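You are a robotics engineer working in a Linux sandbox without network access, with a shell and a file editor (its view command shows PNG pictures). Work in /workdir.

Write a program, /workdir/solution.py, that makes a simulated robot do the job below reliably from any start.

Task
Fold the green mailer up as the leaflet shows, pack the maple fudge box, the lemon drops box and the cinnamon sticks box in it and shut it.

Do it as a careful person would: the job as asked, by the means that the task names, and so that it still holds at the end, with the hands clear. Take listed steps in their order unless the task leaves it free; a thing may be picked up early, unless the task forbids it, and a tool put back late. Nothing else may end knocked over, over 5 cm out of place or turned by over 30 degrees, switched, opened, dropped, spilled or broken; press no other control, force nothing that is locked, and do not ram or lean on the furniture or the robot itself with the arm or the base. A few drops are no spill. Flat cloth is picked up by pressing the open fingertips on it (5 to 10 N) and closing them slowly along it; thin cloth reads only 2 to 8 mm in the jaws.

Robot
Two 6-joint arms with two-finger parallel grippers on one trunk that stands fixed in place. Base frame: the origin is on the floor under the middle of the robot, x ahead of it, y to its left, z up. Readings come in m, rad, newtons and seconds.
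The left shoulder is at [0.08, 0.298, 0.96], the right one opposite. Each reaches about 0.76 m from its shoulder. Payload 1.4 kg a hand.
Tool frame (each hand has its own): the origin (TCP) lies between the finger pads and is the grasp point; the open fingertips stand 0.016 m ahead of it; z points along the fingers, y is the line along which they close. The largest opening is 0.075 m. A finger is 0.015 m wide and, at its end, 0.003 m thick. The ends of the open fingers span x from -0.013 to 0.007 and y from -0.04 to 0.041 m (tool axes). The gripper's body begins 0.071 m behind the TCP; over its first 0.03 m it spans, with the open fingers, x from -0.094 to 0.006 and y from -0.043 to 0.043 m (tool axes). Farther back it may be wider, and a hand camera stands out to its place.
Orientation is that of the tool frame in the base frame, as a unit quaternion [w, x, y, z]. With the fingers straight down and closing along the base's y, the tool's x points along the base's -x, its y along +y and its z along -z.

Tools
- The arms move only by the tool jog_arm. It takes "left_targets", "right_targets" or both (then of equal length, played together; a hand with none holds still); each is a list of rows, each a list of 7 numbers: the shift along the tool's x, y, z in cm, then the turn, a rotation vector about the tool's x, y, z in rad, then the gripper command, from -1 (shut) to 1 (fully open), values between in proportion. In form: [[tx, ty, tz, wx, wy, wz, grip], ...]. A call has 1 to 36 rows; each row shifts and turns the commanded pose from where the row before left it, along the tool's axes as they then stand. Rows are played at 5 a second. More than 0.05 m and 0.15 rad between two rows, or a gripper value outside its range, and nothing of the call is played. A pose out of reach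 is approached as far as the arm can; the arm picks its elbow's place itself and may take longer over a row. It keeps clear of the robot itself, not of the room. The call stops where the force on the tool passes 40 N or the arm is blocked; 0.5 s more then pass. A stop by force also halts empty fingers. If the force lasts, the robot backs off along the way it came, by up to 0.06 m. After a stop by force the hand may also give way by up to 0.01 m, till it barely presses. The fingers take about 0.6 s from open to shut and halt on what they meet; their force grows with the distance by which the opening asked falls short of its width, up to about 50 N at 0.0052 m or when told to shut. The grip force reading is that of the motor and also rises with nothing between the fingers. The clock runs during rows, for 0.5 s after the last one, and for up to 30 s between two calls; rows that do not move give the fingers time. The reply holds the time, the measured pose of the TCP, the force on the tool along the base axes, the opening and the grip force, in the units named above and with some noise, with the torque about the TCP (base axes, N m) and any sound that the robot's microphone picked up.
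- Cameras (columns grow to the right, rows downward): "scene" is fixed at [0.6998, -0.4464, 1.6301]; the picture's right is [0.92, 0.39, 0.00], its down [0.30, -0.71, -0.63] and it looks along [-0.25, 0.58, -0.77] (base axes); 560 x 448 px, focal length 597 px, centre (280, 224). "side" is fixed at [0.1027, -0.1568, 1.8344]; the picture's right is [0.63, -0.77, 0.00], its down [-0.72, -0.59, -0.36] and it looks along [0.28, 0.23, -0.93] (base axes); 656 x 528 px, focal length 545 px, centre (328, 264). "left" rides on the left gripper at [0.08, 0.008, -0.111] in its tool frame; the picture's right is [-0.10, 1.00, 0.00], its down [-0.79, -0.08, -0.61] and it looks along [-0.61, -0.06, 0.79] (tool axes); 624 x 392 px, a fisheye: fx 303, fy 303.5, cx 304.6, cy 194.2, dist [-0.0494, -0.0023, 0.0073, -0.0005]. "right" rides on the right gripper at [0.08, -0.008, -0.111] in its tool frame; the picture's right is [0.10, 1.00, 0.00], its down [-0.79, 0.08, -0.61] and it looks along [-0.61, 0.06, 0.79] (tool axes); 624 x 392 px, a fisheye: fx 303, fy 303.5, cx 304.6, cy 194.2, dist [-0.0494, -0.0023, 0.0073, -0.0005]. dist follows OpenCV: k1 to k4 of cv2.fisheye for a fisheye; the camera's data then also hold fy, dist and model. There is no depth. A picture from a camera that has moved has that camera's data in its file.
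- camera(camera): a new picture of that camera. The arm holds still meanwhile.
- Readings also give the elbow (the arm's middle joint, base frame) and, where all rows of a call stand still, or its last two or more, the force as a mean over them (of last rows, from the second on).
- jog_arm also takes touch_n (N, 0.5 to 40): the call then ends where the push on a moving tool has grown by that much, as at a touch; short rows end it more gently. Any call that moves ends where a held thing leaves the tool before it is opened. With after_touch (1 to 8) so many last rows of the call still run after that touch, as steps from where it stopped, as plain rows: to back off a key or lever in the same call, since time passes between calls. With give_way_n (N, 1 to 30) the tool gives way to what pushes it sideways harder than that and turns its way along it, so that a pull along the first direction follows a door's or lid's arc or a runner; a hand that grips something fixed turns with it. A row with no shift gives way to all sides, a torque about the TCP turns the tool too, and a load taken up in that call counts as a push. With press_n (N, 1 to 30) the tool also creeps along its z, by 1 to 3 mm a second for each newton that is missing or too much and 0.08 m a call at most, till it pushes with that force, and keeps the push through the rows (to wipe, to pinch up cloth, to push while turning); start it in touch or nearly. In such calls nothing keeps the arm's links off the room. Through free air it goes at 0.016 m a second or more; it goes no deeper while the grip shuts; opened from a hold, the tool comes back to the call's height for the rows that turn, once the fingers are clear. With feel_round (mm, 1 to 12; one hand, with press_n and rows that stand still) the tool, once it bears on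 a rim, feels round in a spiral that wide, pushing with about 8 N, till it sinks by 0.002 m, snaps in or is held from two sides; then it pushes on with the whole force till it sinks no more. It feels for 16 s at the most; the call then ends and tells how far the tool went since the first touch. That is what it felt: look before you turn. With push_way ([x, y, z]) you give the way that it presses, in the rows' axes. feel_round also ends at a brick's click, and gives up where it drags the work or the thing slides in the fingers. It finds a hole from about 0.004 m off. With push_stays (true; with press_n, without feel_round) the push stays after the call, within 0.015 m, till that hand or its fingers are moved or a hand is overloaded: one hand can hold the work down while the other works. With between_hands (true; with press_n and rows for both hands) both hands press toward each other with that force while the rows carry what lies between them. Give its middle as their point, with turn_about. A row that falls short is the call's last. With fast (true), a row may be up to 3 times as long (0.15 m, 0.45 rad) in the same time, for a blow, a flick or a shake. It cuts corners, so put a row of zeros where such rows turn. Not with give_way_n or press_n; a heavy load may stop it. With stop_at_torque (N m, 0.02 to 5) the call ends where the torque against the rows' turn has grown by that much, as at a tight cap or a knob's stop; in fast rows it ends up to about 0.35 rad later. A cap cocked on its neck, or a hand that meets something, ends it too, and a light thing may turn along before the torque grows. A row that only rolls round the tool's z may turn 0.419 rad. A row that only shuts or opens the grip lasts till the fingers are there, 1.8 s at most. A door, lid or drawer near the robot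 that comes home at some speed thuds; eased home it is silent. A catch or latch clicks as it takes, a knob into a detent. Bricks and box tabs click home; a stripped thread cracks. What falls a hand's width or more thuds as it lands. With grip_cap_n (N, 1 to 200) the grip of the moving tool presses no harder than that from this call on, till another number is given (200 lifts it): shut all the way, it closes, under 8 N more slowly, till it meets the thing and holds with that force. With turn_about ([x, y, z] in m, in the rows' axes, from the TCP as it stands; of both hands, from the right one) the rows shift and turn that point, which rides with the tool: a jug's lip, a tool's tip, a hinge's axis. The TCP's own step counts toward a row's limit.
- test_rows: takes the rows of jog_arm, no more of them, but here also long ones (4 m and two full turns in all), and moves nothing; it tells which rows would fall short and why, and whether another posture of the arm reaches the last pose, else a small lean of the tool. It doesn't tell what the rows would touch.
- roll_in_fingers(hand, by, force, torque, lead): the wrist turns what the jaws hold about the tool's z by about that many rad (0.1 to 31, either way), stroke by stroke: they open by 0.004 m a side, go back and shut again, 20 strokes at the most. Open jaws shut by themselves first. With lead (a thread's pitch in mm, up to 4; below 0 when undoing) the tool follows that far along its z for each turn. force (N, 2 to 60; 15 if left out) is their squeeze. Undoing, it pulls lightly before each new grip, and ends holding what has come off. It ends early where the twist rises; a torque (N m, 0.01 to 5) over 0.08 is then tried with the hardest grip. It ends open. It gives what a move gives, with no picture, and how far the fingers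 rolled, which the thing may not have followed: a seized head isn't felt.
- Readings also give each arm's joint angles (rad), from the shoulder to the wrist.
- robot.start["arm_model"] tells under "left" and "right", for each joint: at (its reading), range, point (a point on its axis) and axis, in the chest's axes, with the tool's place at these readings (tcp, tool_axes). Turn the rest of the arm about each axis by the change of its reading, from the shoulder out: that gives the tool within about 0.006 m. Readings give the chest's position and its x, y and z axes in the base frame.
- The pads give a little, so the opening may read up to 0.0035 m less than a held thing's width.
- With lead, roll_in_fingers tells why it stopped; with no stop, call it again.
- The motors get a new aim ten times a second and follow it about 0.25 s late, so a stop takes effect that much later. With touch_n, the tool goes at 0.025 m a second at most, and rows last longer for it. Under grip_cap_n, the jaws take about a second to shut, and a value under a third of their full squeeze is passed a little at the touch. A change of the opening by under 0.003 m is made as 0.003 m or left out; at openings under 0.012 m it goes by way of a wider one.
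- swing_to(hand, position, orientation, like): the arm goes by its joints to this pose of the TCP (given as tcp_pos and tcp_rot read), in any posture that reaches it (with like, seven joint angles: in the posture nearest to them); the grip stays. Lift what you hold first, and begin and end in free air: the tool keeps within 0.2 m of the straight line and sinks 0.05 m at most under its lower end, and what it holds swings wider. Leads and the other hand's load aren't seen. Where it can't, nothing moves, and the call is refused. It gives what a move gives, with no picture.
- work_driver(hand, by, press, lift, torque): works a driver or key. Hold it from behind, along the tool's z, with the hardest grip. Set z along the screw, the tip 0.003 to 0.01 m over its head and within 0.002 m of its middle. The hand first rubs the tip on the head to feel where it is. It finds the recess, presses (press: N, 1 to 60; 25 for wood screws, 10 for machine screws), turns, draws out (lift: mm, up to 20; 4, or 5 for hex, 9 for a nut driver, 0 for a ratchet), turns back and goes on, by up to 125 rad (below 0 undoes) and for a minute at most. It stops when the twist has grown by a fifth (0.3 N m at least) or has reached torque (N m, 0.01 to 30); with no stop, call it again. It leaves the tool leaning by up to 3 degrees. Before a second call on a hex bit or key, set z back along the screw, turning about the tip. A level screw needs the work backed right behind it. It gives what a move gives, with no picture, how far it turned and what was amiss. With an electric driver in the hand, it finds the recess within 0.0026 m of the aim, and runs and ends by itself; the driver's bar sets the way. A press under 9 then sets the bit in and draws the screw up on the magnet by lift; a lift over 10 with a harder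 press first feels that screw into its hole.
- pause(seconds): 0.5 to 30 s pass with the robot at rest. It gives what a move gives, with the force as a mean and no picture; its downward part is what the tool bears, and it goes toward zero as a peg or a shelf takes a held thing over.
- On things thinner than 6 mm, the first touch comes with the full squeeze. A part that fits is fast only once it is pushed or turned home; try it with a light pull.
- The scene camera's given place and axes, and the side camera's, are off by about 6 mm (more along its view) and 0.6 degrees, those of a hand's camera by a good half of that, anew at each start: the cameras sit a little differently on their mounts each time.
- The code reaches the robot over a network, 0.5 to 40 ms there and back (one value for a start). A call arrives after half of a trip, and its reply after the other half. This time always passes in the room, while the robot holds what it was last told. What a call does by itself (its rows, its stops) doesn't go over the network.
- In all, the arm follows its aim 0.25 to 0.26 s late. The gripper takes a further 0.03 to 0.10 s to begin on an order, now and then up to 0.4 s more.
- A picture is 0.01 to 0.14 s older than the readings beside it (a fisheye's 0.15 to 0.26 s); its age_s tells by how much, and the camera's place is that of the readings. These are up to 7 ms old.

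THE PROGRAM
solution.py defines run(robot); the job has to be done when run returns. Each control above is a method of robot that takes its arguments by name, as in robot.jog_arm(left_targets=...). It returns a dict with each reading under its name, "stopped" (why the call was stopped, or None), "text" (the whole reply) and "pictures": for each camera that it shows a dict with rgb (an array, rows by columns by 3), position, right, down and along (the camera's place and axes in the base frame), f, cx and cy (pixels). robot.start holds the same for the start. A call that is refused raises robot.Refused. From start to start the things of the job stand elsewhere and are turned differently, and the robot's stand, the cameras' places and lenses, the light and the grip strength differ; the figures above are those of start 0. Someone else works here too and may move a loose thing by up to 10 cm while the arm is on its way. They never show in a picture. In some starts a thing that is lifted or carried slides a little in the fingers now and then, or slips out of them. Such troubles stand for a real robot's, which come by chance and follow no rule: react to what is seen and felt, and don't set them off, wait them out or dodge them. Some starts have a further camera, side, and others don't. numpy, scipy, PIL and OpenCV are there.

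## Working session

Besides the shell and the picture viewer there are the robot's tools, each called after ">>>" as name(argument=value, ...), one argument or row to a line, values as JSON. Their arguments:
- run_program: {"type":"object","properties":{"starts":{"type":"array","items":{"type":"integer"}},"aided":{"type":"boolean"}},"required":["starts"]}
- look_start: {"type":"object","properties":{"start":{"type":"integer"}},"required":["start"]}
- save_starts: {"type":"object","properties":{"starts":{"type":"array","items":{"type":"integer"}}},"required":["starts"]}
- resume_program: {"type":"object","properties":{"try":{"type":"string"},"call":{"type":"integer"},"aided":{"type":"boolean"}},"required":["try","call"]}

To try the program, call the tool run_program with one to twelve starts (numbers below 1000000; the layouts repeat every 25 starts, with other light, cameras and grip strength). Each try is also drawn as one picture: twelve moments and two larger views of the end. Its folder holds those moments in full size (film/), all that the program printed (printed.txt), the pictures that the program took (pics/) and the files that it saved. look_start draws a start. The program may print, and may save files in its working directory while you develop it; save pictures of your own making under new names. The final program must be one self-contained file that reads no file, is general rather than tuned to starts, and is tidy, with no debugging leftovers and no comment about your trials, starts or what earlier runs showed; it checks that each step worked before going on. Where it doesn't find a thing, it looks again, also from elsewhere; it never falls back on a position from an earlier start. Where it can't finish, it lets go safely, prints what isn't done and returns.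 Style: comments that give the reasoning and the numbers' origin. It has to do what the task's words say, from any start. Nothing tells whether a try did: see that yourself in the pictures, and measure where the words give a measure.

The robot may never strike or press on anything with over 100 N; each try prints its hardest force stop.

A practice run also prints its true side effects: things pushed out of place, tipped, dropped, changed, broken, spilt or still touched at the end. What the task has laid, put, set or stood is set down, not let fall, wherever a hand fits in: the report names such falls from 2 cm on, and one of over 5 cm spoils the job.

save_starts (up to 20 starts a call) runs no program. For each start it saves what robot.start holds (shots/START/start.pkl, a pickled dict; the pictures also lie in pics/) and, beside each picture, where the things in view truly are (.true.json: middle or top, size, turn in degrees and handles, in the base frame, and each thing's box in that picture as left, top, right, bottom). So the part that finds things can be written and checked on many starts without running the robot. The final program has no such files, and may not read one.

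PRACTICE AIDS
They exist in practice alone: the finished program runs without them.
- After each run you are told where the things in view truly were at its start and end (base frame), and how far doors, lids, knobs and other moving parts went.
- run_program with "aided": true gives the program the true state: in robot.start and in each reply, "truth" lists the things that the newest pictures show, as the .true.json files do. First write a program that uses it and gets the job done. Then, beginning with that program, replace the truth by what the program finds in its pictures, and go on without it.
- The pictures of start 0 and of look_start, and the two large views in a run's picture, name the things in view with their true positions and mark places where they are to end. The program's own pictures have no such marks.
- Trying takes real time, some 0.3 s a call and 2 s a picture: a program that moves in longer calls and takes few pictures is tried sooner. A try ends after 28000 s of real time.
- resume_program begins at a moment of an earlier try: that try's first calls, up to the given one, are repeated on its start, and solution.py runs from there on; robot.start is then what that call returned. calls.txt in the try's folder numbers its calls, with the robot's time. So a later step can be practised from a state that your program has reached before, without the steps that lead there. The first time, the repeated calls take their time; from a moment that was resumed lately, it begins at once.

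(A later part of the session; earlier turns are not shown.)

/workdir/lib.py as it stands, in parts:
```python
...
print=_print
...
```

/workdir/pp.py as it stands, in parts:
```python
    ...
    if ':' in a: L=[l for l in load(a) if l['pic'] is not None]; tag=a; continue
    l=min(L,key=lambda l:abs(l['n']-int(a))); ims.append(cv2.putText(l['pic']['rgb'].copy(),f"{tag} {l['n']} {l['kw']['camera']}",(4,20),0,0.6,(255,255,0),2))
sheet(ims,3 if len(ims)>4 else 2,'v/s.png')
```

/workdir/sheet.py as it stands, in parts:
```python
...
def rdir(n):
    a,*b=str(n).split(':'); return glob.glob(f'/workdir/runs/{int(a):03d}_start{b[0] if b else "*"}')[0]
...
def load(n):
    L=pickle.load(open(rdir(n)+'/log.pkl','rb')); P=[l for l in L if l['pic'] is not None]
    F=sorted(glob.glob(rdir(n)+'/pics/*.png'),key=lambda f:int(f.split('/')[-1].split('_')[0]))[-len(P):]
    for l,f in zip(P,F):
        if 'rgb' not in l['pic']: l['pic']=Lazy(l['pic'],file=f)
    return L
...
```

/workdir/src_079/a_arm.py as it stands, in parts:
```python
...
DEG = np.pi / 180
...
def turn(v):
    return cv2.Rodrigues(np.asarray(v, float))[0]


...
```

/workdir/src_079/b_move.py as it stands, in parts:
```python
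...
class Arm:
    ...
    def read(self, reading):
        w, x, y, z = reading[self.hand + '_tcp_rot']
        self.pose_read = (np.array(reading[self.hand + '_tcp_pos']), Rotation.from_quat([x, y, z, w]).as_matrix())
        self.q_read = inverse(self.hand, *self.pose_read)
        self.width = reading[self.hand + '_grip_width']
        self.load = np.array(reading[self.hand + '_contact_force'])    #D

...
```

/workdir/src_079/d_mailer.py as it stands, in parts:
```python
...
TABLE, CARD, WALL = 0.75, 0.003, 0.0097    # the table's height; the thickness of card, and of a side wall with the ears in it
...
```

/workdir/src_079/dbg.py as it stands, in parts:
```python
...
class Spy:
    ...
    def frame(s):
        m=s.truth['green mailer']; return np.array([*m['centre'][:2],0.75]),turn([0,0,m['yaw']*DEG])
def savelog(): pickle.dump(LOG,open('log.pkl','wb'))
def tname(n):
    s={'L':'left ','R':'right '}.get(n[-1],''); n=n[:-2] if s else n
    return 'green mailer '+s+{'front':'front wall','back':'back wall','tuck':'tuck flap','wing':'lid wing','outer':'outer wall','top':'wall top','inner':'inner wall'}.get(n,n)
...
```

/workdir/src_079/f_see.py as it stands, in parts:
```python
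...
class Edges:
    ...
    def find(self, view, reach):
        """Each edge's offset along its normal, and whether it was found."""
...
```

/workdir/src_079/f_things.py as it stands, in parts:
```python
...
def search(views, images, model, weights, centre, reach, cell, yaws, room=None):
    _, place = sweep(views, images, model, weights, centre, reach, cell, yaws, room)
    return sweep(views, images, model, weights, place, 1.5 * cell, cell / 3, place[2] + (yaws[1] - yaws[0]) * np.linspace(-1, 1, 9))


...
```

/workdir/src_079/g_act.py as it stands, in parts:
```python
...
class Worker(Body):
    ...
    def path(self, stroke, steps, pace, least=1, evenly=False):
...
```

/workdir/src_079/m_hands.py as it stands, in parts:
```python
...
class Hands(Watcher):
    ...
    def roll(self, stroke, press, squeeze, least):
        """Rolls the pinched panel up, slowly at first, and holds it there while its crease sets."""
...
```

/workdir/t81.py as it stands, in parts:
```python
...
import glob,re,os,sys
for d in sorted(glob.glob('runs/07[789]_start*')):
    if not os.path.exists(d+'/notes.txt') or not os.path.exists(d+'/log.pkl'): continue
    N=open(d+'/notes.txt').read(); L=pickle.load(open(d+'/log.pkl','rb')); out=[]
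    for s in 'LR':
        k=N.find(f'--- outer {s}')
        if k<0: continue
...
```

View /workdir/v/s.png

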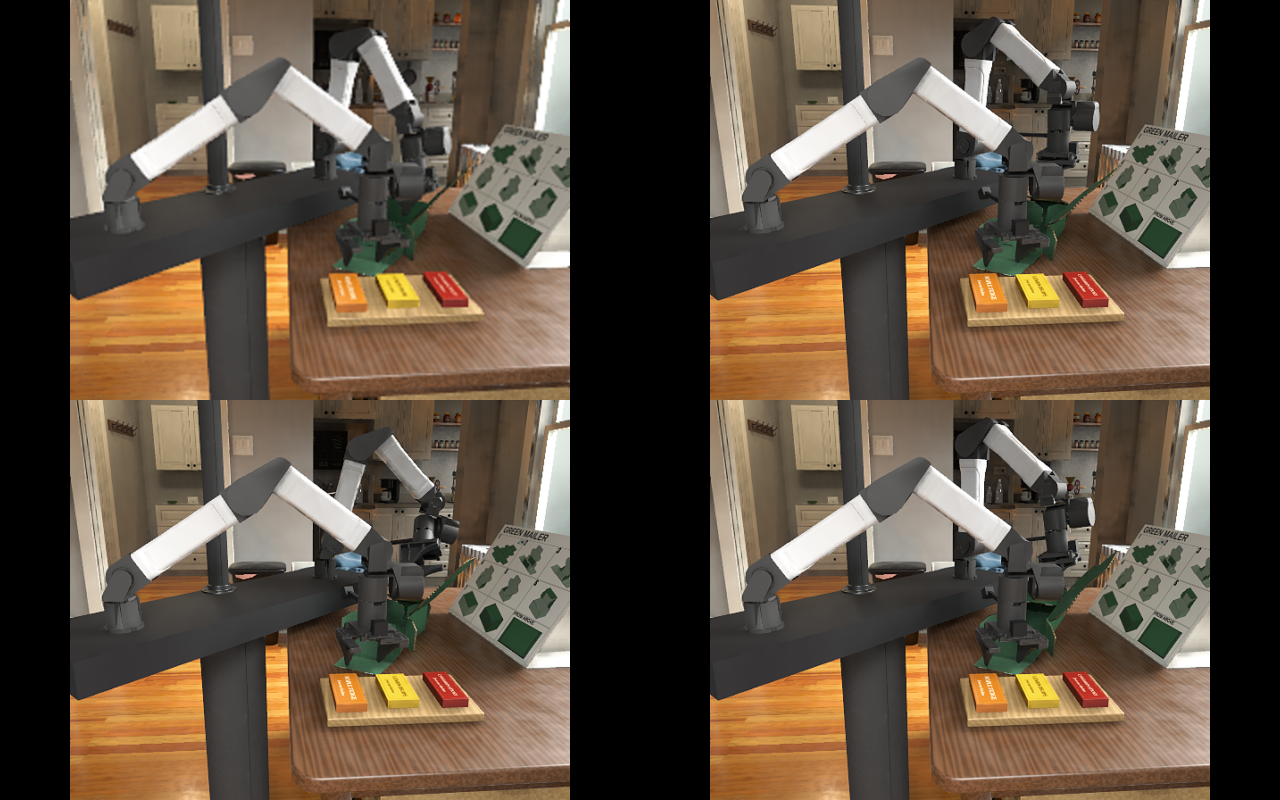

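```bash
cd /workdir && cat > t82.py <<'E'
from lib import *
import glob,re,os,sys
for d in sorted(glob.glob('runs/07[789]_start*')):
    if not os.path.exists(d+'/notes.txt') or not os.path.exists(d+'/log.pkl'): continue
    N=open(d+'/notes.txt').read(); L=pickle.load(open(d+'/log.pkl','rb')); out=[]
    for s in 'LR':
        k=N.find(f'--- outer {s}')
        if k<0: continue
        e=N.find('CKPT',k); part=N[k:e if e>0 else None]
        m=re.search(r'(\d+) shut: off \S+ \S+ \S+ w (\S+)',part); m0=re.search(r'look (\d+)',part)
        if not m: continue
        n=int(m.group(1)); n0=int(m0.group(1))
        A=np.array([[l['truth'].get(tname(p+' '+s),{}).get('now',0) for p in ('outer','top','inner')] for l in L if n0<l['n']<=n])
        k1=np.argmax(A[:,0]>70); first=A[:k1+3]
        out.append(f"{s}: 1st top {first[:,1].max():3.0f} in {first[:,2].max():3.0f} out {A[:k1+4,0].max():3.0f} | max top {A[:,1].max():3.0f} in {A[:,2].max():3.0f} | end {A[-1,1]:3.0f} {A[-1,2]:3.0f} w {m.group(2):>4} n {len(re.findall('shut:',part)):2}")
    print(f"{d[5:].replace('start',''):8}",'  ||  '.join(out))
E
python t82.py
```

```text
077_60   L: 1st top  10 in  40 out  90 | max top  98 in 110 | end  70 110 w  9.0 n  1  ||  R: 1st top  12 in  35 out  90 | max top  98 in 112 | end  68 112 w  9.3 n  1
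077_62   L: 1st top  11 in  39 out  90 | max top  98 in 107 | end  73 107 w  8.9 n  1  ||  R: 1st top  12 in  43 out  90 | max top  98 in 110 | end  70 110 w  9.2 n  1
077_67   L: 1st top  10 in  38 out  90 | max top  98 in 110 | end  70 110 w  9.0 n  1  ||  R: 1st top  11 in  38 out  90 | max top  98 in 111 | end  69 111 w  9.3 n  1
077_77   L: 1st top  13 in  44 out  90 | max top  98 in  82 | end  84  82 w 17.7 n  2  ||  R: 1st top  12 in  38 out  90 | max top  98 in 110 | end  70 110 w  9.6 n  3
077_79   L: 1st top  10 in  38 out  90 | max top  98 in 109 | end  71 109 w  9.1 n  1  ||  R: 1st top  13 in  40 out  90 | max top  98 in  91 | end  78  91 w 16.0 n  2
077_83   L: 1st top  13 in  45 out  90 | max top  98 in  88 | end  80  88 w 16.3 n  2  ||  R: 1st top  13 in  35 out  90 | max top  98 in 108 | end  73 108 w  8.8 n  1
077_84   L: 1st top  12 in  43 out  90 | max top  98 in  85 | end  82  85 w 17.3 n  2  ||  R: 1st top  12 in  34 out  90 | max top  98 in  84 | end  82  84 w 17.9 n  3
077_86   L: 1st top   9 in  39 out  90 | max top  98 in 111 | end  70 110 w  9.0 n  1  ||  R: 1st top  12 in  36 out  90 | max top  98 in  85 | end  82  85 w 17.7 n  2
077_88   L: 1st top  12 in  43 out  90 | max top  90 in 111 | end  70 110 w  9.0 n  1  ||  R: 1st top  11 in  37 out  90 | max top  98 in 110 | end  70 110 w  9.2 n  2
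077_94   L: 1st top  10 in  38 out  90 | max top  98 in  85 | end  82  85 w 17.2 n  2  ||  R: 1st top  12 in  38 out  90 | max top  98 in  88 | end  80  88 w 17.4 n  2
077_96   L: 1st top  13 in  46 out  89 | max top  86 in 112 | end  68 112 w  8.9 n  1  ||  R: 1st top  11 in  36 out  90 | max top  98 in  87 | end  80  87 w 17.5 n  4
077_97   L: 1st top  13 in  48 out  89 | max top  98 in 106 | end  74 106 w  8.8 n  1  ||  R: 1st top  13 in  36 out  90 | max top  98 in 110 | end  70 110 w  9.2 n  2
078_100  L: 1st top  11 in  39 out  90 | max top  98 in 109 | end  71 109 w  8.7 n  1  ||  R: 1st top  11 in  37 out  90 | max top  98 in 110 | end  70 110 w  9.0 n  2
078_101  L: 1st top  10 in  38 out  90 | max top  97 in  95 | end  75  95 w 15.2 n  5  ||  R: 1st top  12 in  37 out  90 | max top  98 in 111 | end  70 110 w  9.0 n  2
078_102  
078_103  L: 1st top  14 in  48 out  88 | max top  95 in 111 | end  69 111 w  8.8 n  1  ||  R: 1st top  12 in  38 out  90 | max top  98 in  86 | end  81  86 w 17.8 n  2
078_104  L: 1st top  10 in  38 out  90 | max top  68 in 116 | end  64 116 w  8.8 n 72
078_105  L: 1st top  11 in  39 out  90 | max top  95 in 111 | end  69 111 w  8.8 n  1  ||  R: 1st top  11 in  40 out  90 | max top  98 in 109 | end  73 107 w  9.4 n  1
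078_106  L: 1st top  13 in  45 out  90 | max top  91 in 111 | end  69 111 w  8.9 n  1  ||  R: 1st top  12 in  35 out  90 | max top  98 in 110 | end  73 107 w  9.1 n  1
078_107  L: 1st top  12 in  44 out  90 | max top  98 in 111 | end  69 111 w  8.8 n  1  ||  R: 1st top  12 in  33 out  90 | max top  98 in 111 | end  69 111 w  9.0 n  1
078_108  L: 1st top  10 in  38 out  90 | max top  98 in 111 | end  69 111 w  8.6 n  1  ||  R: 1st top  12 in  36 out  90 | max top  98 in 111 | end  68 111 w  9.1 n  1
078_109  
078_110  L: 1st top  11 in  41 out  90 | max top  98 in 101 | end  72 101 w 13.3 n  2  ||  R: 1st top  12 in  36 out  90 | max top  98 in 107 | end  73 107 w  9.2 n  3
078_111  L: 1st top  10 in  38 out  90 | max top  98 in 109 | end  71 109 w  9.2 n  1  ||  R: 1st top  12 in  43 out  90 | max top  98 in  88 | end  80  88 w 16.6 n  3
079_102  L: 1st top  13 in  61 out  75 | max top  57 in 138 | end  57 122 w  8.3 n 60
079_104  L: 1st top  11 in  40 out  90 | max top  98 in  93 | end  77  93 w 15.8 n  2  ||  R: 1st top  12 in  41 out  90 | max top  98 in  90 | end  78  90 w 16.8 n  2
079_109  L: 1st top  11 in  39 out  90 | max top  98 in  96 | end  74  96 w 14.5 n  2  ||  R: 1st top  12 in  36 out  90 | max top  98 in  89 | end  79  89 w 17.2 n  2
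079_124  L: 1st top  10 in  38 out  90 | max top  94 in 112 | end  68 112 w  9.1 n  1  ||  R: 1st top  10 in  34 out  90 | max top  98 in 110 | end  72 108 w  9.1 n  1
079_127  L: 1st top  13 in  46 out  90 | max top  96 in 111 | end  69 111 w  8.8 n  1  ||  R: 1st top  12 in  41 out  90 | max top  98 in 108 | end  72 108 w  9.4 n  1
079_132  L: 1st top  10 in  38 out  90 | max top  98 in 107 | end  74 106 w  9.0 n  1  ||  R: 1st top  11 in  37 out  90 | max top  98 in 111 | end  69 111 w  9.0 n  1
079_139  L: 1st top  12 in  40 out  90 | max top  98 in 111 | end  69 111 w  8.7 n  1  ||  R: 1st top  12 in  35 out  90 | max top  98 in 111 | end  69 111 w  9.4 n  1
079_140  L: 1st top  12 in  41 out  90 | max top  95 in 111 | end  70 111 w  8.8 n  1  ||  R: 1st top  14 in  49 out  90 | max top  98 in 111 | end  69 111 w  9.0 n  1
079_141  L: 1st top  13 in  45 out  90 | max top  94 in 110 | end  70 110 w  9.0 n  1  ||  R: 1st top  12 in  40 out  90 | max top  98 in 104 | end  77 104 w  9.4 n  1
079_143  L: 1st top  11 in  38 out  90 | max top  96 in  95 | end  75  95 w 14.4 n  2  ||  R: 1st top  12 in  41 out  90 | max top  98 in  90 | end  78  90 w 16.8 n  3
079_145  L: 1st top  12 in  43 out  90 | max top  98 in  89 | end  79  89 w 16.7 n  2  ||  R: 1st top  11 in  37 out  90 | max top  98 in 107 | end  73 107 w  8.7 n  1
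079_148  L: 1st top  11 in  39 out  90 | max top  98 in  91 | end  78  91 w 15.4 n  2  ||  R: 1st top  12 in  42 out  90 | max top  98 in 111 | end  69 111 w  9.3 n  1
```

```bash
cd /workdir && cat > t83.py <<'E'
from lib import *
import re,sys
def show(run,s='L'):
    d=rdir(run); N=open(d+'/notes.txt').read(); L=load(run); h='left' if s=='L' else 'right'
    k=N.find(f'--- outer {s}'); part=N[k:]
    n=int(re.search(r'(\d+) shut: off',part).group(1)); n0=int(re.search(r'look (\d+)',part).group(1))
    out=[]
    for l in L:
        if n0<l['n']<=n:
            t=l['truth']; m=t['green mailer']; ax=turn([0,0,m['yaw']*DEG]); r=l['r']
            p=(np.array(r[h+'_tcp_pos'])-[*m['centre'][:2],TABLE])@ax*1000; R=ax.T@Rotation.from_quat(np.roll(r[h+'_tcp_rot'],-1)).as_matrix()
            tip=p+R@[0,0,16]
            F=np.array(r[h+'_contact_force'])@ax
            out.append(f"{l['n']} "+' '.join(f"{t[tname(q+' '+s)]['now']:3.0f}" for q in ('outer','top','inner'))+f" tip {tip[0]:4.0f} {tip[1]:3.0f} {tip[2]:3.0f} lean {np.arctan2(R[0,2],-R[2,2])/DEG:3.0f} {np.arctan2(R[1,2],-R[2,2])/DEG:3.0f} w{r[h+'_grip_width']*1000:2.0f} F{F[0]:3.0f}{F[2]:3.0f}")
    return out
A=[show(r) for r in sys.argv[1:]]
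for row in itertools.zip_longest(*A,fillvalue=' '*58): print(' | '.join(row))
E
python t83.py 79:102 79:127 78:104
```

```text
572   0  -0  20 tip -265 -17   7 lean  41  17 w 0 F -2  2 | 635   0  -1  13 tip -263 -20   2 lean  42  16 w 0 F -1  3 | 544   0  -0  12 tip -257   0  14 lean  45  29 w 0 F -1  4
573   0  -0  20 tip -269 -18   1 lean  40  16 w 0 F -0 10 | 636   0  -1  13 tip -264 -20  -1 lean  41  16 w 0 F  2 11 | 545   0  -0  12 tip -259  -2   6 lean  44  29 w 0 F -2  9
574   0  -0  20 tip -263 -19   7 lean  42  16 w 0 F -4 -4 | 637   0  -1  13 tip -260 -21   5 lean  42  16 w 0 F -1 -2 | 546   0  -0  12 tip -257  -1  12 lean  45  29 w 0 F -3 -4
575   0  -0  20 tip -249 -17   8 lean  42  16 w 0 F -5 -3 | 638   0  -1  13 tip -261 -20   7 lean  42  16 w 0 F -3 -3 | 547   0  -0  12 tip -256  -2  12 lean  45  29 w 0 F -3 -3
576   0  -0  20 tip -242 -18   6 lean  42  16 w 0 F -4 -3 | 639   0  -1  13 tip -262 -18   5 lean  42  16 w 0 F -4 -2 | 548   0  -0  12 tip -240  -4  11 lean  45  28 w 0 F -4 -3
577   0   2  28 tip -236 -16  17 lean  41  17 w 0 F -6 -1 | 640   0  -1  13 tip -249 -17   4 lean  42  16 w 0 F -5 -4 | 549   0  -0  12 tip -235  -3  11 lean  44  29 w 0 F -4 -3
578   2   4  34 tip -228 -17  27 lean  41  16 w 0 F -6 -2 | 641   0  -1  14 tip -247 -16   5 lean  41  16 w 0 F -7 -2 | 550   0   1  18 tip -233   0  18 lean  42  28 w 0 F -6 -3
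579   2   5  37 tip -222 -17  32 lean  42  16 w 0 F -6 -2 | 642   0   1  20 tip -241 -12  13 lean  39  17 w 0 F -8 -1 | 551   0   5  28 tip -222   1  30 lean  43  28 w 0 F -4 -2
580   2   5  37 tip -222 -17  33 lean  42  16 w 0 F -5 -2 | 643   0   4  30 tip -232 -13  26 lean  40  17 w 0 F -6 -3 | 552   1   7  31 tip -216  -1  34 lean  44  28 w 0 F -5 -2
581   6   6  37 tip -217 -17  47 lean  42  17 w 0 F -5 -2 | 644   0   8  38 tip -220 -13  32 lean  42  18 w 0 F -5 -1 | 553   2   7  31 tip -214  -2  35 lean  44  28 w 0 F -5 -2
582   7   6  37 tip -213 -17  60 lean  42  16 w 0 F -5 -3 | 645   2   8  37 tip -218  -9  34 lean  43  17 w 0 F -6 -2 | 554   8   8  32 tip -206  -3  50 lean  45  28 w 0 F -3 -3
583   9   7  41 tip -206 -19  68 lean  40  15 w 0 F -6 -2 | 646   7   9  37 tip -213 -11  45 lean  43  16 w 0 F -5 -1 | 555   8   8  32 tip -204  -4  63 lean  45  28 w 0 F -2 -2
584  12  10  46 tip -196 -19  76 lean  37  15 w 0 F -7 -1 | 647  10   9  36 tip -209 -16  58 lean  43  15 w 0 F -6 -3 | 556  11  10  36 tip -194  -3  73 lean  44  28 w 0 F -4 -2
585  14  12  50 tip -189 -18  81 lean  37  14 w 0 F -6 -1 | 648  11   9  37 tip -205 -20  66 lean  40  13 w 0 F -6 -2 | 557  12  10  38 tip -185  -1  81 lean  41  27 w 0 F -4 -0
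586  19  13  57 tip -175 -18  90 lean  36  14 w 0 F -6 -0 | 649  14  12  42 tip -195 -20  75 lean  38  12 w 0 F -6 -1 | 558  12  10  38 tip -179  -1  85 lean  40  27 w 0 F -5 -1
587  29  13  58 tip -160 -18  97 lean  35  14 w 0 F -6 -1 | 650  17  13  46 tip -187 -19  81 lean  37  12 w 0 F -7 -1 | 559  15  10  36 tip -168  -1  92 lean  39  27 w 0 F -6 -1
588  38  13  58 tip -147 -16 106 lean  35  15 w 0 F -5  0 | 651  30  12  45 tip -172 -16  89 lean  37  13 w 0 F -6 -1 | 560  23   8  31 tip -157  -1  99 lean  38  26 w 0 F -4 -1
589  46  12  58 tip -132 -15 113 lean  34  15 w 0 F -5 -1 | 652  41  12  44 tip -157 -13  99 lean  37  15 w 0 F -6 -1 | 561  39   4  21 tip -143  -1 109 lean  37  26 w 0 F -4 -1
590  54  12  59 tip -116 -14 116 lean  34  15 w 0 F -5 -0 | 653  52  10  39 tip -145  -9 104 lean  36  15 w 0 F -6 -0 | 562  55   3  18 tip -126  -2 116 lean  36  25 w 0 F -2 -3
591  59  12  60 tip -103 -14 116 lean  33  15 w 0 F -4  1 | 654  57   8  36 tip -135  -8 113 lean  34  14 w 0 F -4 -0 | 563  68   3  18 tip -111  -2 118 lean  36  25 w 0 F -3 -0
592  66  11  61 tip  -89 -14 116 lean  31  14 w 0 F -4  1 | 655  67   8  36 tip -119 -14 114 lean  34  14 w 0 F -6 -0 | 564  80   3  18 tip  -97  -1 116 lean  35  23 w 0 F -3 -1
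593  74  10  58 tip  -74 -16 117 lean  31  14 w 0 F -4  1 | 656  76   8  34 tip -104 -14 114 lean  32  13 w 0 F -5  0 | 565  90   3  18 tip  -83  -3 114 lean  34  23 w 0 F -2 -0
594  75  10  58 tip  -74 -16 117 lean  30  14 w 0 F -4  0 | 657  83   7  33 tip  -90 -14 115 lean  32  13 w 0 F -5 -0 | 566  90   4  18 tip  -82  -3 111 lean  30  22 w 0 F -6  1
595  70  10  58 tip  -86 -18 118 lean  32  14 w 0 F  2  1 | 658  90   6  31 tip  -76 -14 116 lean  30  13 w 0 F -4 -1 | 567  90   4  18 tip  -81  -4 111 lean  29  23 w 0 F -7  2
596  63   9  57 tip -103 -19 118 lean  33  14 w 0 F  3  1 | 659  90   6  31 tip  -75 -14 116 lean  30  13 w 0 F -4  1 | 568  90   3  18 tip  -80  -4 117 lean  34  23 w 0 F -0  2
597  61   7  50 tip -119 -19 117 lean  34  14 w 0 F  4  1 | 660  87   6  30 tip  -87 -15 115 lean  33  13 w 0 F  2  0 | 569  84   2  18 tip  -92  -7 118 lean  36  23 w 0 F  0 -0
598  60   5  44 tip -127 -18 117 lean  35  14 w 0 F  4 -1 | 661  80   4  27 tip -103 -15 116 lean  33  14 w 0 F  4 -1 | 570  71   2  18 tip -111  -5 119 lean  37  23 w 0 F  0 -2
599  56   4  39 tip -142 -18 110 lean  37  15 w 0 F  3 -0 | 662  73   4  26 tip -120 -12 115 lean  34  14 w 0 F  3 -1 | 571  64   2  18 tip -121  -5 119 lean  38  24 w 0 F  0 -1
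600  51   3  37 tip -155 -18 104 lean  39  15 w 0 F  4 -1 | 663  70   3  25 tip -127 -13 117 lean  35  14 w 0 F  4 -0 | 572  61   2  18 tip -134  -1 109 lean  39  24 w 0 F -0  2
601  44   2  35 tip -169 -18  97 lean  41  16 w 0 F  5 -0 | 664  64   3  24 tip -139 -15 111 lean  37  14 w 0 F  4 -0 | 573  58   2  18 tip -148   0 106 lean  42  26 w 0 F  0  1
602  42   2  34 tip -175 -18  94 lean  42  17 w 0 F  4 -0 | 665  56   2  22 tip -156 -14 102 lean  39  15 w 0 F  4  0 | 574  51   2  18 tip -160   1 101 lean  44  27 w 0 F  2  1
603  42   2  35 tip -169 -17  82 lean  43  16 w 0 F -1  1 | 666  50   2  21 tip -168 -13  96 lean  41  15 w 0 F  5  0 | 575  49   1  18 tip -168   2  97 lean  45  28 w 0 F  2  1
604  42   2  35 tip -167 -17  74 lean  42  17 w 0 F -2  3 | 667  48   1  21 tip -175 -13  94 lean  42  15 w 0 F  5  1 | 576  49   1  18 tip -159  -2  85 lean  46  27 w 0 F -1  2
605  42   2  34 tip -168 -16  73 lean  42  17 w 0 F -1  2 | 668  48   1  21 tip -166 -13  81 lean  43  15 w 0 F -1  2 | 577  49   1  18 tip -159   1  76 lean  45  27 w 0 F -2  2
606  55   3  35 tip -157 -16  78 lean  35  15 w20 F -4 -1 | 669  48   1  21 tip -165 -13  72 lean  43  15 w 0 F -1  2 | 578  49   1  18 tip -160   2  75 lean  45  27 w 0 F -1  3
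607  62   3  35 tip -151 -15  81 lean  31  14 w30 F -5 -0 | 670  48   1  21 tip -166 -11  71 lean  42  15 w 0 F -1  2 | 579  60   1  18 tip -146   1  82 lean  38  25 w20 F -2 -2
608  75   3  35 tip -139 -15  89 lean  22  13 w50 F -3 -0 | 671  59   1  21 tip -157 -11  79 lean  35  14 w20 F -3  1 | 580  66   1  18 tip -142  -1  81 lean  34  23 w30 F -1 -3
609  80   4  39 tip -135 -15  90 lean  16  13 w60 F -4  1 | 672  64   1  21 tip -154 -11  80 lean  31  14 w30 F -4 -0 | 581  79   1  18 tip -130  -1  89 lean  24  22 w50 F -1 -3
610  89   4  40 tip -123 -14  93 lean   9  12 w70 F -3  1 | 673  79   1  21 tip -140 -12  87 lean  22  13 w50 F -3  1 | 582  85   1  18 tip -128  -1  87 lean  18  21 w59 F -1 -3
611  90   7  45 tip -121 -14  93 lean   5  12 w75 F -3  1 | 674  84   2  21 tip -136 -12  89 lean  16  12 w60 F -4 -0 | 583  90   4  20 tip -122  -2  91 lean  10  20 w70 F -2 -0
612  90  13  60 tip -114 -14  90 lean  -1  12 w75 F -3  3 | 675  90   5  27 tip -127 -12  91 lean   9  12 w69 F -4  1 | 584  90   7  24 tip -123  -3  90 lean   5  20 w74 F -5  1
613  90  20  77 tip -104 -15  81 lean  -1  12 w75 F -3  5 | 676  90  10  34 tip -125 -11  93 lean   4  12 w75 F -5  1 | 585  90  17  37 tip -117  -3  90 lean  -0  20 w74 F -7  3
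614  90  17  84 tip  -93 -16  75 lean   1  12 w75 F -3  5 | 677  90  30  43 tip -114 -11  89 lean  -1  12 w75 F -5  4 | 586  90  53  38 tip  -92  -1  79 lean   2  20 w74 F -5  3
615  90  17  98 tip  -88 -16  63 lean   2  12 w75 F -2  4 | 678  90  53  42 tip  -99 -12  78 lean   0  12 w75 F -3  5 | 587  90  56  40 tip  -84   1  75 lean   3  20 w74 F -3  4
616  90  16 104 tip  -88 -16  57 lean   2  12 w75 F -2  4 | 679  90  55  42 tip  -92 -12  76 lean   1  12 w75 F -2  4 | 588  90  64  47 tip  -81   2  63 lean   4  20 w74 F -1  4
617  87  15 120 tip  -85 -16  46 lean   2  12 w60 F -1  4 | 680  90  69  42 tip  -89 -12  64 lean   2  11 w75 F -1  5 | 589  90  66  51 tip  -81   2  58 lean   4  20 w74 F -1  5
618  88  14 128 tip  -85 -15  40 lean   2  12 w48 F  1  4 | 681  90  75  42 tip  -89 -12  59 lean   2  12 w75 F -1  4 | 590  90  67  64 tip  -75   1  43 lean   4  20 w60 F -0  4
619  90  17 138 tip  -92 -15  38 lean   0  12 w36 F  6  1 | 682  88  92  42 tip  -86 -12  45 lean   2  12 w61 F -1  4 | 591  90  68  80 tip  -84   2  37 lean   2  20 w48 F -0  3
620  90  38 130 tip  -88 -15  41 lean  -1  12 w16 F  2 -4 | 683  89  95  49 tip  -87 -12  40 lean   1  12 w48 F  2  4 | 592  89  67  89 tip  -87   2  37 lean   2  20 w36 F  4  1
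621  90  48 126 tip  -90 -15  42 lean  -2  12 w12 F -0 -5 | 684  89  96  63 tip  -93 -11  37 lean   0  12 w36 F  4  2 | 593  90  66 114 tip  -88  -1  38 lean  -1  20 w 9 F -3  1
622  90  57 122 tip  -91 -15  42 lean  -2  12 w 8 F  1 -3 | 685  90  80  88 tip  -87 -11  42 lean  -1  12 w17 F -2  1 | 594  90  65 115 tip  -88  -1  39 lean  -1  20 w10 F -1  1
                                                           | 686  90  76  94 tip  -88 -11  43 lean  -1  12 w15 F -2  1 | 595  90  64 116 tip  -87  -1  39 lean  -1  20 w 9 F -4  3
                                                           | 687  90  69 111 tip  -91 -11  42 lean  -3  12 w 9 F -1  2 |                                                           
```

```bash
cd /workdir && cat src/g_act.py
```

```text
# ------------------------------------------------------------------ acting
class Worker(Body):
    """Moves the arms through the room and plays planned strokes."""

    def __init__(self, robot):
        super().__init__(robot)
        self.room, self.eyes = Room(self.keep_in_touch), Tracker(self.arms)
        self.cameras = list(robot.start['pictures'])
        self.holder = None    # the stroke by which a hand holds the mailer

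    @property
    def mailer(self):
        return self.eyes.mailer

    def bulk(self, hand):
        return arm_bulk(hand, self.arms[hand].joints(), self.arms[hand].width)

    def free_hands(self):
        return [other(self.holder.hand)] if self.holder else HANDS

    def travel(self, hand, q, opening=None):
        """Takes an arm through free air to a posture, and checks that it has got there."""
        arm = self.arms[hand]
        opening = arm.opening if opening is None else opening
        for _ in range(3):    # where a row falls short, the way is planned anew from there
            if arm.lost:
                self.recover(hand)
            way = route(self.room, hand, inverse(hand, *arm.wanted), q, max(opening, arm.width), self.mailer, self.bulk(other(hand)), arm.carried)
            arm.trim = np.zeros(6)
            went = self.play({hand: [(*forward(hand, x)[:2], opening, NO_FORCE) for x in way]})
            if self.stopped:
                raise Failed(f'the {hand} arm was stopped on its way')
            if np.linalg.norm(arm.pose()[0] - arm.wanted[0]) < 0.04 if went else np.abs(arm.joints() - q).max() < 0.08:
                return
            arm.lost |= went
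        raise Failed(f'the {hand} arm has not arrived')

    def park(self, hand):
        if np.abs(self.arms[hand].q_read - PARK[hand]).max() > 0.2:
            self.travel(hand, PARK[hand])

    def begin(self, stroke):
        """Brings the hand to the first step of a stroke; the other arm makes way if it has to."""
        hand, first = stroke.hand, stroke.steps[0]
        if not self.holder and apart(stroke.bulk(), self.bulk(other(hand))) < 0.06:
            self.park(other(hand))
        self.travel(hand, stroke.joints(first), 0.0 if first.shut else first.opening)

    def path(self, stroke, steps, pace, least=1, evenly=False):
        arm, path, axes = self.arms[stroke.hand], [], turn(stroke.place[2] * Z)
        for step in steps:
            p, R = stroke.pose(step)
            force = axes @ step.force
            wrench = np.r_[force, np.cross(to_room(stroke.place, step.point) - p, force) + axes @ step.torque]
            path += arm.line(p + stroke.shift, R, 0.0 if step.shut else step.opening, wrench, pace, least, path[-1] if path else None, evenly)
        return path

    def follow(self, stroke, steps, pace=0.008, least=1, **options):
        return self.play({stroke.hand: self.path(stroke, steps, pace, least)}, **options)

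    def allowed(self, stroke, steps):
        """Whether the robot would play these steps in full. A push is asked for as a pose that may lie too near the trunk."""
        arm = copy.copy(self.arms[stroke.hand])
        rows = [row for waypoint in self.path(stroke, steps, 1) for row in arm.rows(*waypoint)]
        return stroke.hand + ' hand would fall short' not in self.robot.test_rows(**{stroke.hand + '_targets': rows[:36]})

    def miss(self, stroke, step):
        """How far the stroke's tool point is from where a step has it, in the base frame."""
        tip = stroke.tip * [1, step.opening / 2, 1]
        (p0, R0), (p1, R1) = self.arms[stroke.hand].pose(), stroke.pose(step)
        return p1 + R1 @ tip - p0 - R0 @ tip

    def settle(self, stroke, step, within=0.002):
        """Brings the tool point home in free air, against the joints' friction. Tells whether it has got there."""
        for _ in range(5):
            self.follow(stroke, [step, step])    # the wrist takes a moment longer to come to rest
            if np.linalg.norm(self.miss(stroke, step) + stroke.shift) < within:
                return True
            self.arms[stroke.hand].correct(0.6)
        return False

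    def track(self, stroke, steps, pace=0.006, rows=2, most=1.0, **options):
        """Follows steps in short calls, making up after each for what the load held the arm back."""
        path = self.path(stroke, steps, pace, 1, True)
        for k in range(0, len(path), rows):
            # card that gives way between the jaws counts as a lost load, which is no reason to give up
            if not self.play({stroke.hand: path[k:k + rows]}, **options) and 'held thing' not in str(self.stopped):
                return False
            self.arms[stroke.hand].correct(0.6, most)
        return True

    def advance(self, stroke, arc, most=1.0, lag=1.0, **options):
        """Follows a stroke's own steps under load. A hand that is stopped, or held back too far, backs out the way it came."""
        for step in arc:
            went = self.track(stroke, [step], 0.008, most=most, **options)
            self.note('arc', stroke, step)
            if not went or np.linalg.norm(self.miss(stroke, step) + stroke.shift) > lag:
                passed = stroke.steps[:stroke.steps.index(step)]
                nearest = np.argmin([np.linalg.norm(self.miss(stroke, s)) for s in passed])
                self.arms[stroke.hand].trim = np.zeros(6)
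                self.follow(stroke, [s.but(force=0 * Z, torque=0 * Z) for s in passed[max(nearest, 1)::-1]], least=2)
                raise Failed('the hand was held up')

    def views(self, cameras):
        if set(cameras) & set(HANDS):
            self.wait(0.5)    # a hand camera's picture is up to 0.26 s old
        self.eyes.follow_arms()
        return [View(name, self.picture(name), self.arms, self.eyes.state) for name in cameras if name in self.cameras]

    def view_from(self, hands, target, distances, aim=0.3, slant=0.0):
        """Brings a hand's camera to look at a point, so many rad beyond its own fingertips. Gives that hand, if any has room."""
        options = np.tile(spread(-Z, 50, 12, 12), (len(distances), 1, 1))
        sight = turn([0, aim, 0]) @ unit(-LENS * [1, 0, 1])
        tips = LENS * [1, 0, 1] + np.repeat(distances, len(options) // len(distances))[:, None] * sight
        step, strokes = Step(target, FULL_OPEN, self.mailer), []
        for hand in hands:
            effort = 0.0005 * np.abs(inverse(hand, *step.pose(options, tips)) - self.arms[hand].q_read).sum(1)
            job = Job([step], options, tips, effort + slant * (1 + (options @ sight)[:, 2]))
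            strokes += best_strokes(self.room, [job], hand, np.zeros(3), self.bulk(other(hand)) if self.holder else None)
        for stroke in sorted(strokes, key=lambda s: -s.score):
            try:
                self.begin(stroke)
                return stroke.hand
            except Failed as trouble:
                print(f'While taking the camera round: {trouble}.')
        return None

    def note(self, *a):    #D
        pass    #D
```

```bash
cd /workdir && cat > t84.py <<'E'
from lib import *
import glob,re,os,sys
rows=[]
for d in sorted(glob.glob('runs/07[6789]_start*')):
    if not os.path.exists(d+'/notes.txt') or not os.path.exists(d+'/log.pkl'): continue
    N=open(d+'/notes.txt').read(); L=pickle.load(open(d+'/log.pkl','rb')); out=[]
    for s in 'LR':
        k=N.find(f'--- outer {s}')
        if k<0: continue
        e=N.find('CKPT',k); part=N[k:e if e>0 else None]
        m=re.search(r'(\d+) shut: off \S+ \S+ \S+ w (\S+)',part); m0=re.search(r'look (\d+)',part); tb=re.search(r'table (\S+)',part)
        if not m: continue
        n=int(m.group(1)); n0=int(m0.group(1)); ls=[l for l in L if n0<l['n']<=n]
        A=np.array([[l['truth'].get(tname(p+' '+s),{}).get('now',0) for p in ('outer','top','inner')] for l in ls])
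        P=[k for k,l in enumerate(ls) if l['call']=='pause']
        ears=[ls[2]['truth'][tname(f'{w} ear {s}')]['now'] for w in ('front','back')]
        k2=P[1]+np.argmax(A[P[1]:,1]>40)
        rows.append((A[:P[0],2].max(),f"{d[5:].replace('start',''):8}{s} init {A[1,2]:3.0f} ears {ears[0]:.0f} {ears[1]:.0f} table {float(tb.group(1))*1000 if tb else 0:4.1f} | 1st in {A[:P[0],2].max():3.0f} peak {A[P[0]].round()} rest {A[P[1]].round()} | inner at top40 {A[k2,2]:3.0f} max top {A[:,1].max():3.0f}"))
for _,r in sorted(rows)[::2][:18]+sorted(rows)[-26:]: print(r)
E
python t84.py
```

```text
077_94  R init   8 ears 87 91 table -1.0 | 1st in  19 peak [0 1 20] rest [90 7 25] | inner at top40  33 max top  98
077_84  R init   8 ears 89 91 table -0.5 | 1st in  21 peak [0 2 21] rest [90 8 24] | inner at top40  28 max top  98
078_106 R init   8 ears 92 92 table -2.6 | 1st in  23 peak [3 10 31] rest [90 8 24] | inner at top40  29 max top  98
077_88  R init   9 ears 91 86 table -1.5 | 1st in  24 peak [0 8 33] rest [90 8 27] | inner at top40  35 max top  98
077_97  R init   8 ears 89 91 table -0.4 | 1st in  25 peak [0 9 31] rest [90 9 26] | inner at top40  30 max top  98
079_132 R init  10 ears 93 91 table -0.3 | 1st in  26 peak [0 5 28] rest [90 8 28] | inner at top40  34 max top  98
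077_83  R init   8 ears 90 93 table -1.7 | 1st in  28 peak [2 8 28] rest [90 7 23] | inner at top40  33 max top  98
076_99  R init   8 ears 88 93 table -0.4 | 1st in  29 peak [5 8 29] rest [90 9 26] | inner at top40  31 max top  98
077_79  R init   8 ears 91 89 table  2.3 | 1st in  29 peak [5 9 30] rest [90 7 27] | inner at top40  35 max top  98
078_105 R init  12 ears 90 87 table -1.2 | 1st in  30 peak [2 6 29] rest [90 8 30] | inner at top40  38 max top  98
076_97  R init  11 ears 90 90 table -1.0 | 1st in  30 peak [2 8 30] rest [90 8 28] | inner at top40  33 max top  98
078_101 R init  12 ears 93 86 table -2.4 | 1st in  30 peak [0 8 30] rest [90 8 27] | inner at top40  31 max top  98
078_103 R init   8 ears 91 87 table -0.3 | 1st in  30 peak [4 8 30] rest [90 8 27] | inner at top40  31 max top  98
079_141 R init  12 ears 88 93 table  0.4 | 1st in  31 peak [1 6 31] rest [90 8 30] | inner at top40  34 max top  98
078_104 L init  12 ears 83 84 table -0.3 | 1st in  31 peak [2 7 31] rest [90 4 18] | inner at top40  38 max top  68
076_92  L init  13 ears 85 84 table  2.8 | 1st in  31 peak [4 7 32] rest [90 3 19] | inner at top40  40 max top  92
079_143 R init  12 ears 88 91 table -1.2 | 1st in  31 peak [0 8 34] rest [90 8 30] | inner at top40  37 max top  98
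077_67  R init  12 ears 88 90 table -0.4 | 1st in  31 peak [2 7 32] rest [90 8 30] | inner at top40  35 max top  98
079_139 L init  12 ears 85 84 table  2.8 | 1st in  34 peak [3 8 34] rest [90 7 28] | inner at top40  38 max top  98
076_83  L init  12 ears 84 85 table  1.4 | 1st in  34 peak [3 8 34] rest [90 7 28] | inner at top40  38 max top  92
076_95  L init  11 ears 84 84 table  0.7 | 1st in  34 peak [2 8 34] rest [90 9 30] | inner at top40  35 max top  98
078_100 L init  13 ears 85 87 table  1.8 | 1st in  34 peak [1 8 35] rest [90 3 19] | inner at top40  41 max top  98
079_104 L init  13 ears 85 84 table  1.4 | 1st in  34 peak [1 8 35] rest [90 3 18] | inner at top40  38 max top  98
077_84  L init  13 ears 85 84 table  1.7 | 1st in  35 peak [2 8 35] rest [90 7 30] | inner at top40  41 max top  98
079_109 L init  13 ears 85 83 table  1.7 | 1st in  35 peak [2 8 34] rest [90 3 18] | inner at top40  39 max top  98
077_96  L init  14 ears 88 83 table  1.2 | 1st in  35 peak [0 8 37] rest [89 8 36] | inner at top40  43 max top  86
076_90  L init  12 ears 88 87 table  2.6 | 1st in  35 peak [3 8 34] rest [90 3 19] | inner at top40  43 max top  98
078_101 L init  12 ears 84 84 table  2.9 | 1st in  35 peak [2 8 35] rest [90 3 18] | inner at top40  39 max top  97
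079_127 R init  12 ears 87 93 table -1.1 | 1st in  35 peak [0 8 36] rest [90 7 28] | inner at top40  35 max top  98
077_88  L init  13 ears 84 82 table  1.6 | 1st in  35 peak [2 8 36] rest [90 8 33] | inner at top40  41 max top  90
079_141 L init  13 ears 83 82 table  2.5 | 1st in  35 peak [2 7 35] rest [90 7 31] | inner at top40  42 max top  94
078_107 L init  13 ears 85 87 table  2.3 | 1st in  35 peak [3 7 34] rest [90 6 30] | inner at top40  43 max top  98
077_83  L init  13 ears 85 87 table  2.0 | 1st in  35 peak [3 8 34] rest [90 6 30] | inner at top40  41 max top  98
079_140 L init  12 ears 85 82 table  2.5 | 1st in  35 peak [2 8 35] rest [90 7 29] | inner at top40  39 max top  95
078_106 L init  13 ears 87 86 table  2.0 | 1st in  35 peak [3 8 34] rest [90 6 31] | inner at top40  43 max top  91
078_110 L init  14 ears 86 85 table  1.6 | 1st in  35 peak [2 8 36] rest [90 7 31] | inner at top40  40 max top  98
076_99  L init  12 ears 86 84 table  2.6 | 1st in  35 peak [3 8 34] rest [90 7 30] | inner at top40  39 max top  98
078_103 L init  13 ears 84 83 table  2.5 | 1st in  35 peak [3 8 34] rest [88 8 36] | inner at top40  44 max top  95
076_97  L init  13 ears 87 87 table  2.9 | 1st in  36 peak [4 8 35] rest [90 6 30] | inner at top40  41 max top  78
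077_97  L init  14 ears 86 84 table  2.2 | 1st in  36 peak [2 7 36] rest [89 7 34] | inner at top40  45 max top  98
076_78  L init  13 ears 84 84 table  1.9 | 1st in  36 peak [2 9 36] rest [90 4 18] | inner at top40  38 max top  96
079_102 L init  20 ears 86 84 table  2.3 | 1st in  37 peak [2 5 37] rest [75 10 58] | inner at top40 126 max top  57
079_127 L init  13 ears 86 84 table  1.7 | 1st in  38 peak [2 8 37] rest [90 6 31] | inner at top40  42 max top  96
077_77  L init  11 ears 85 84 table  2.5 | 1st in  39 peak [2 11 40] rest [90 7 30] | inner at top40  40 max top  98
```

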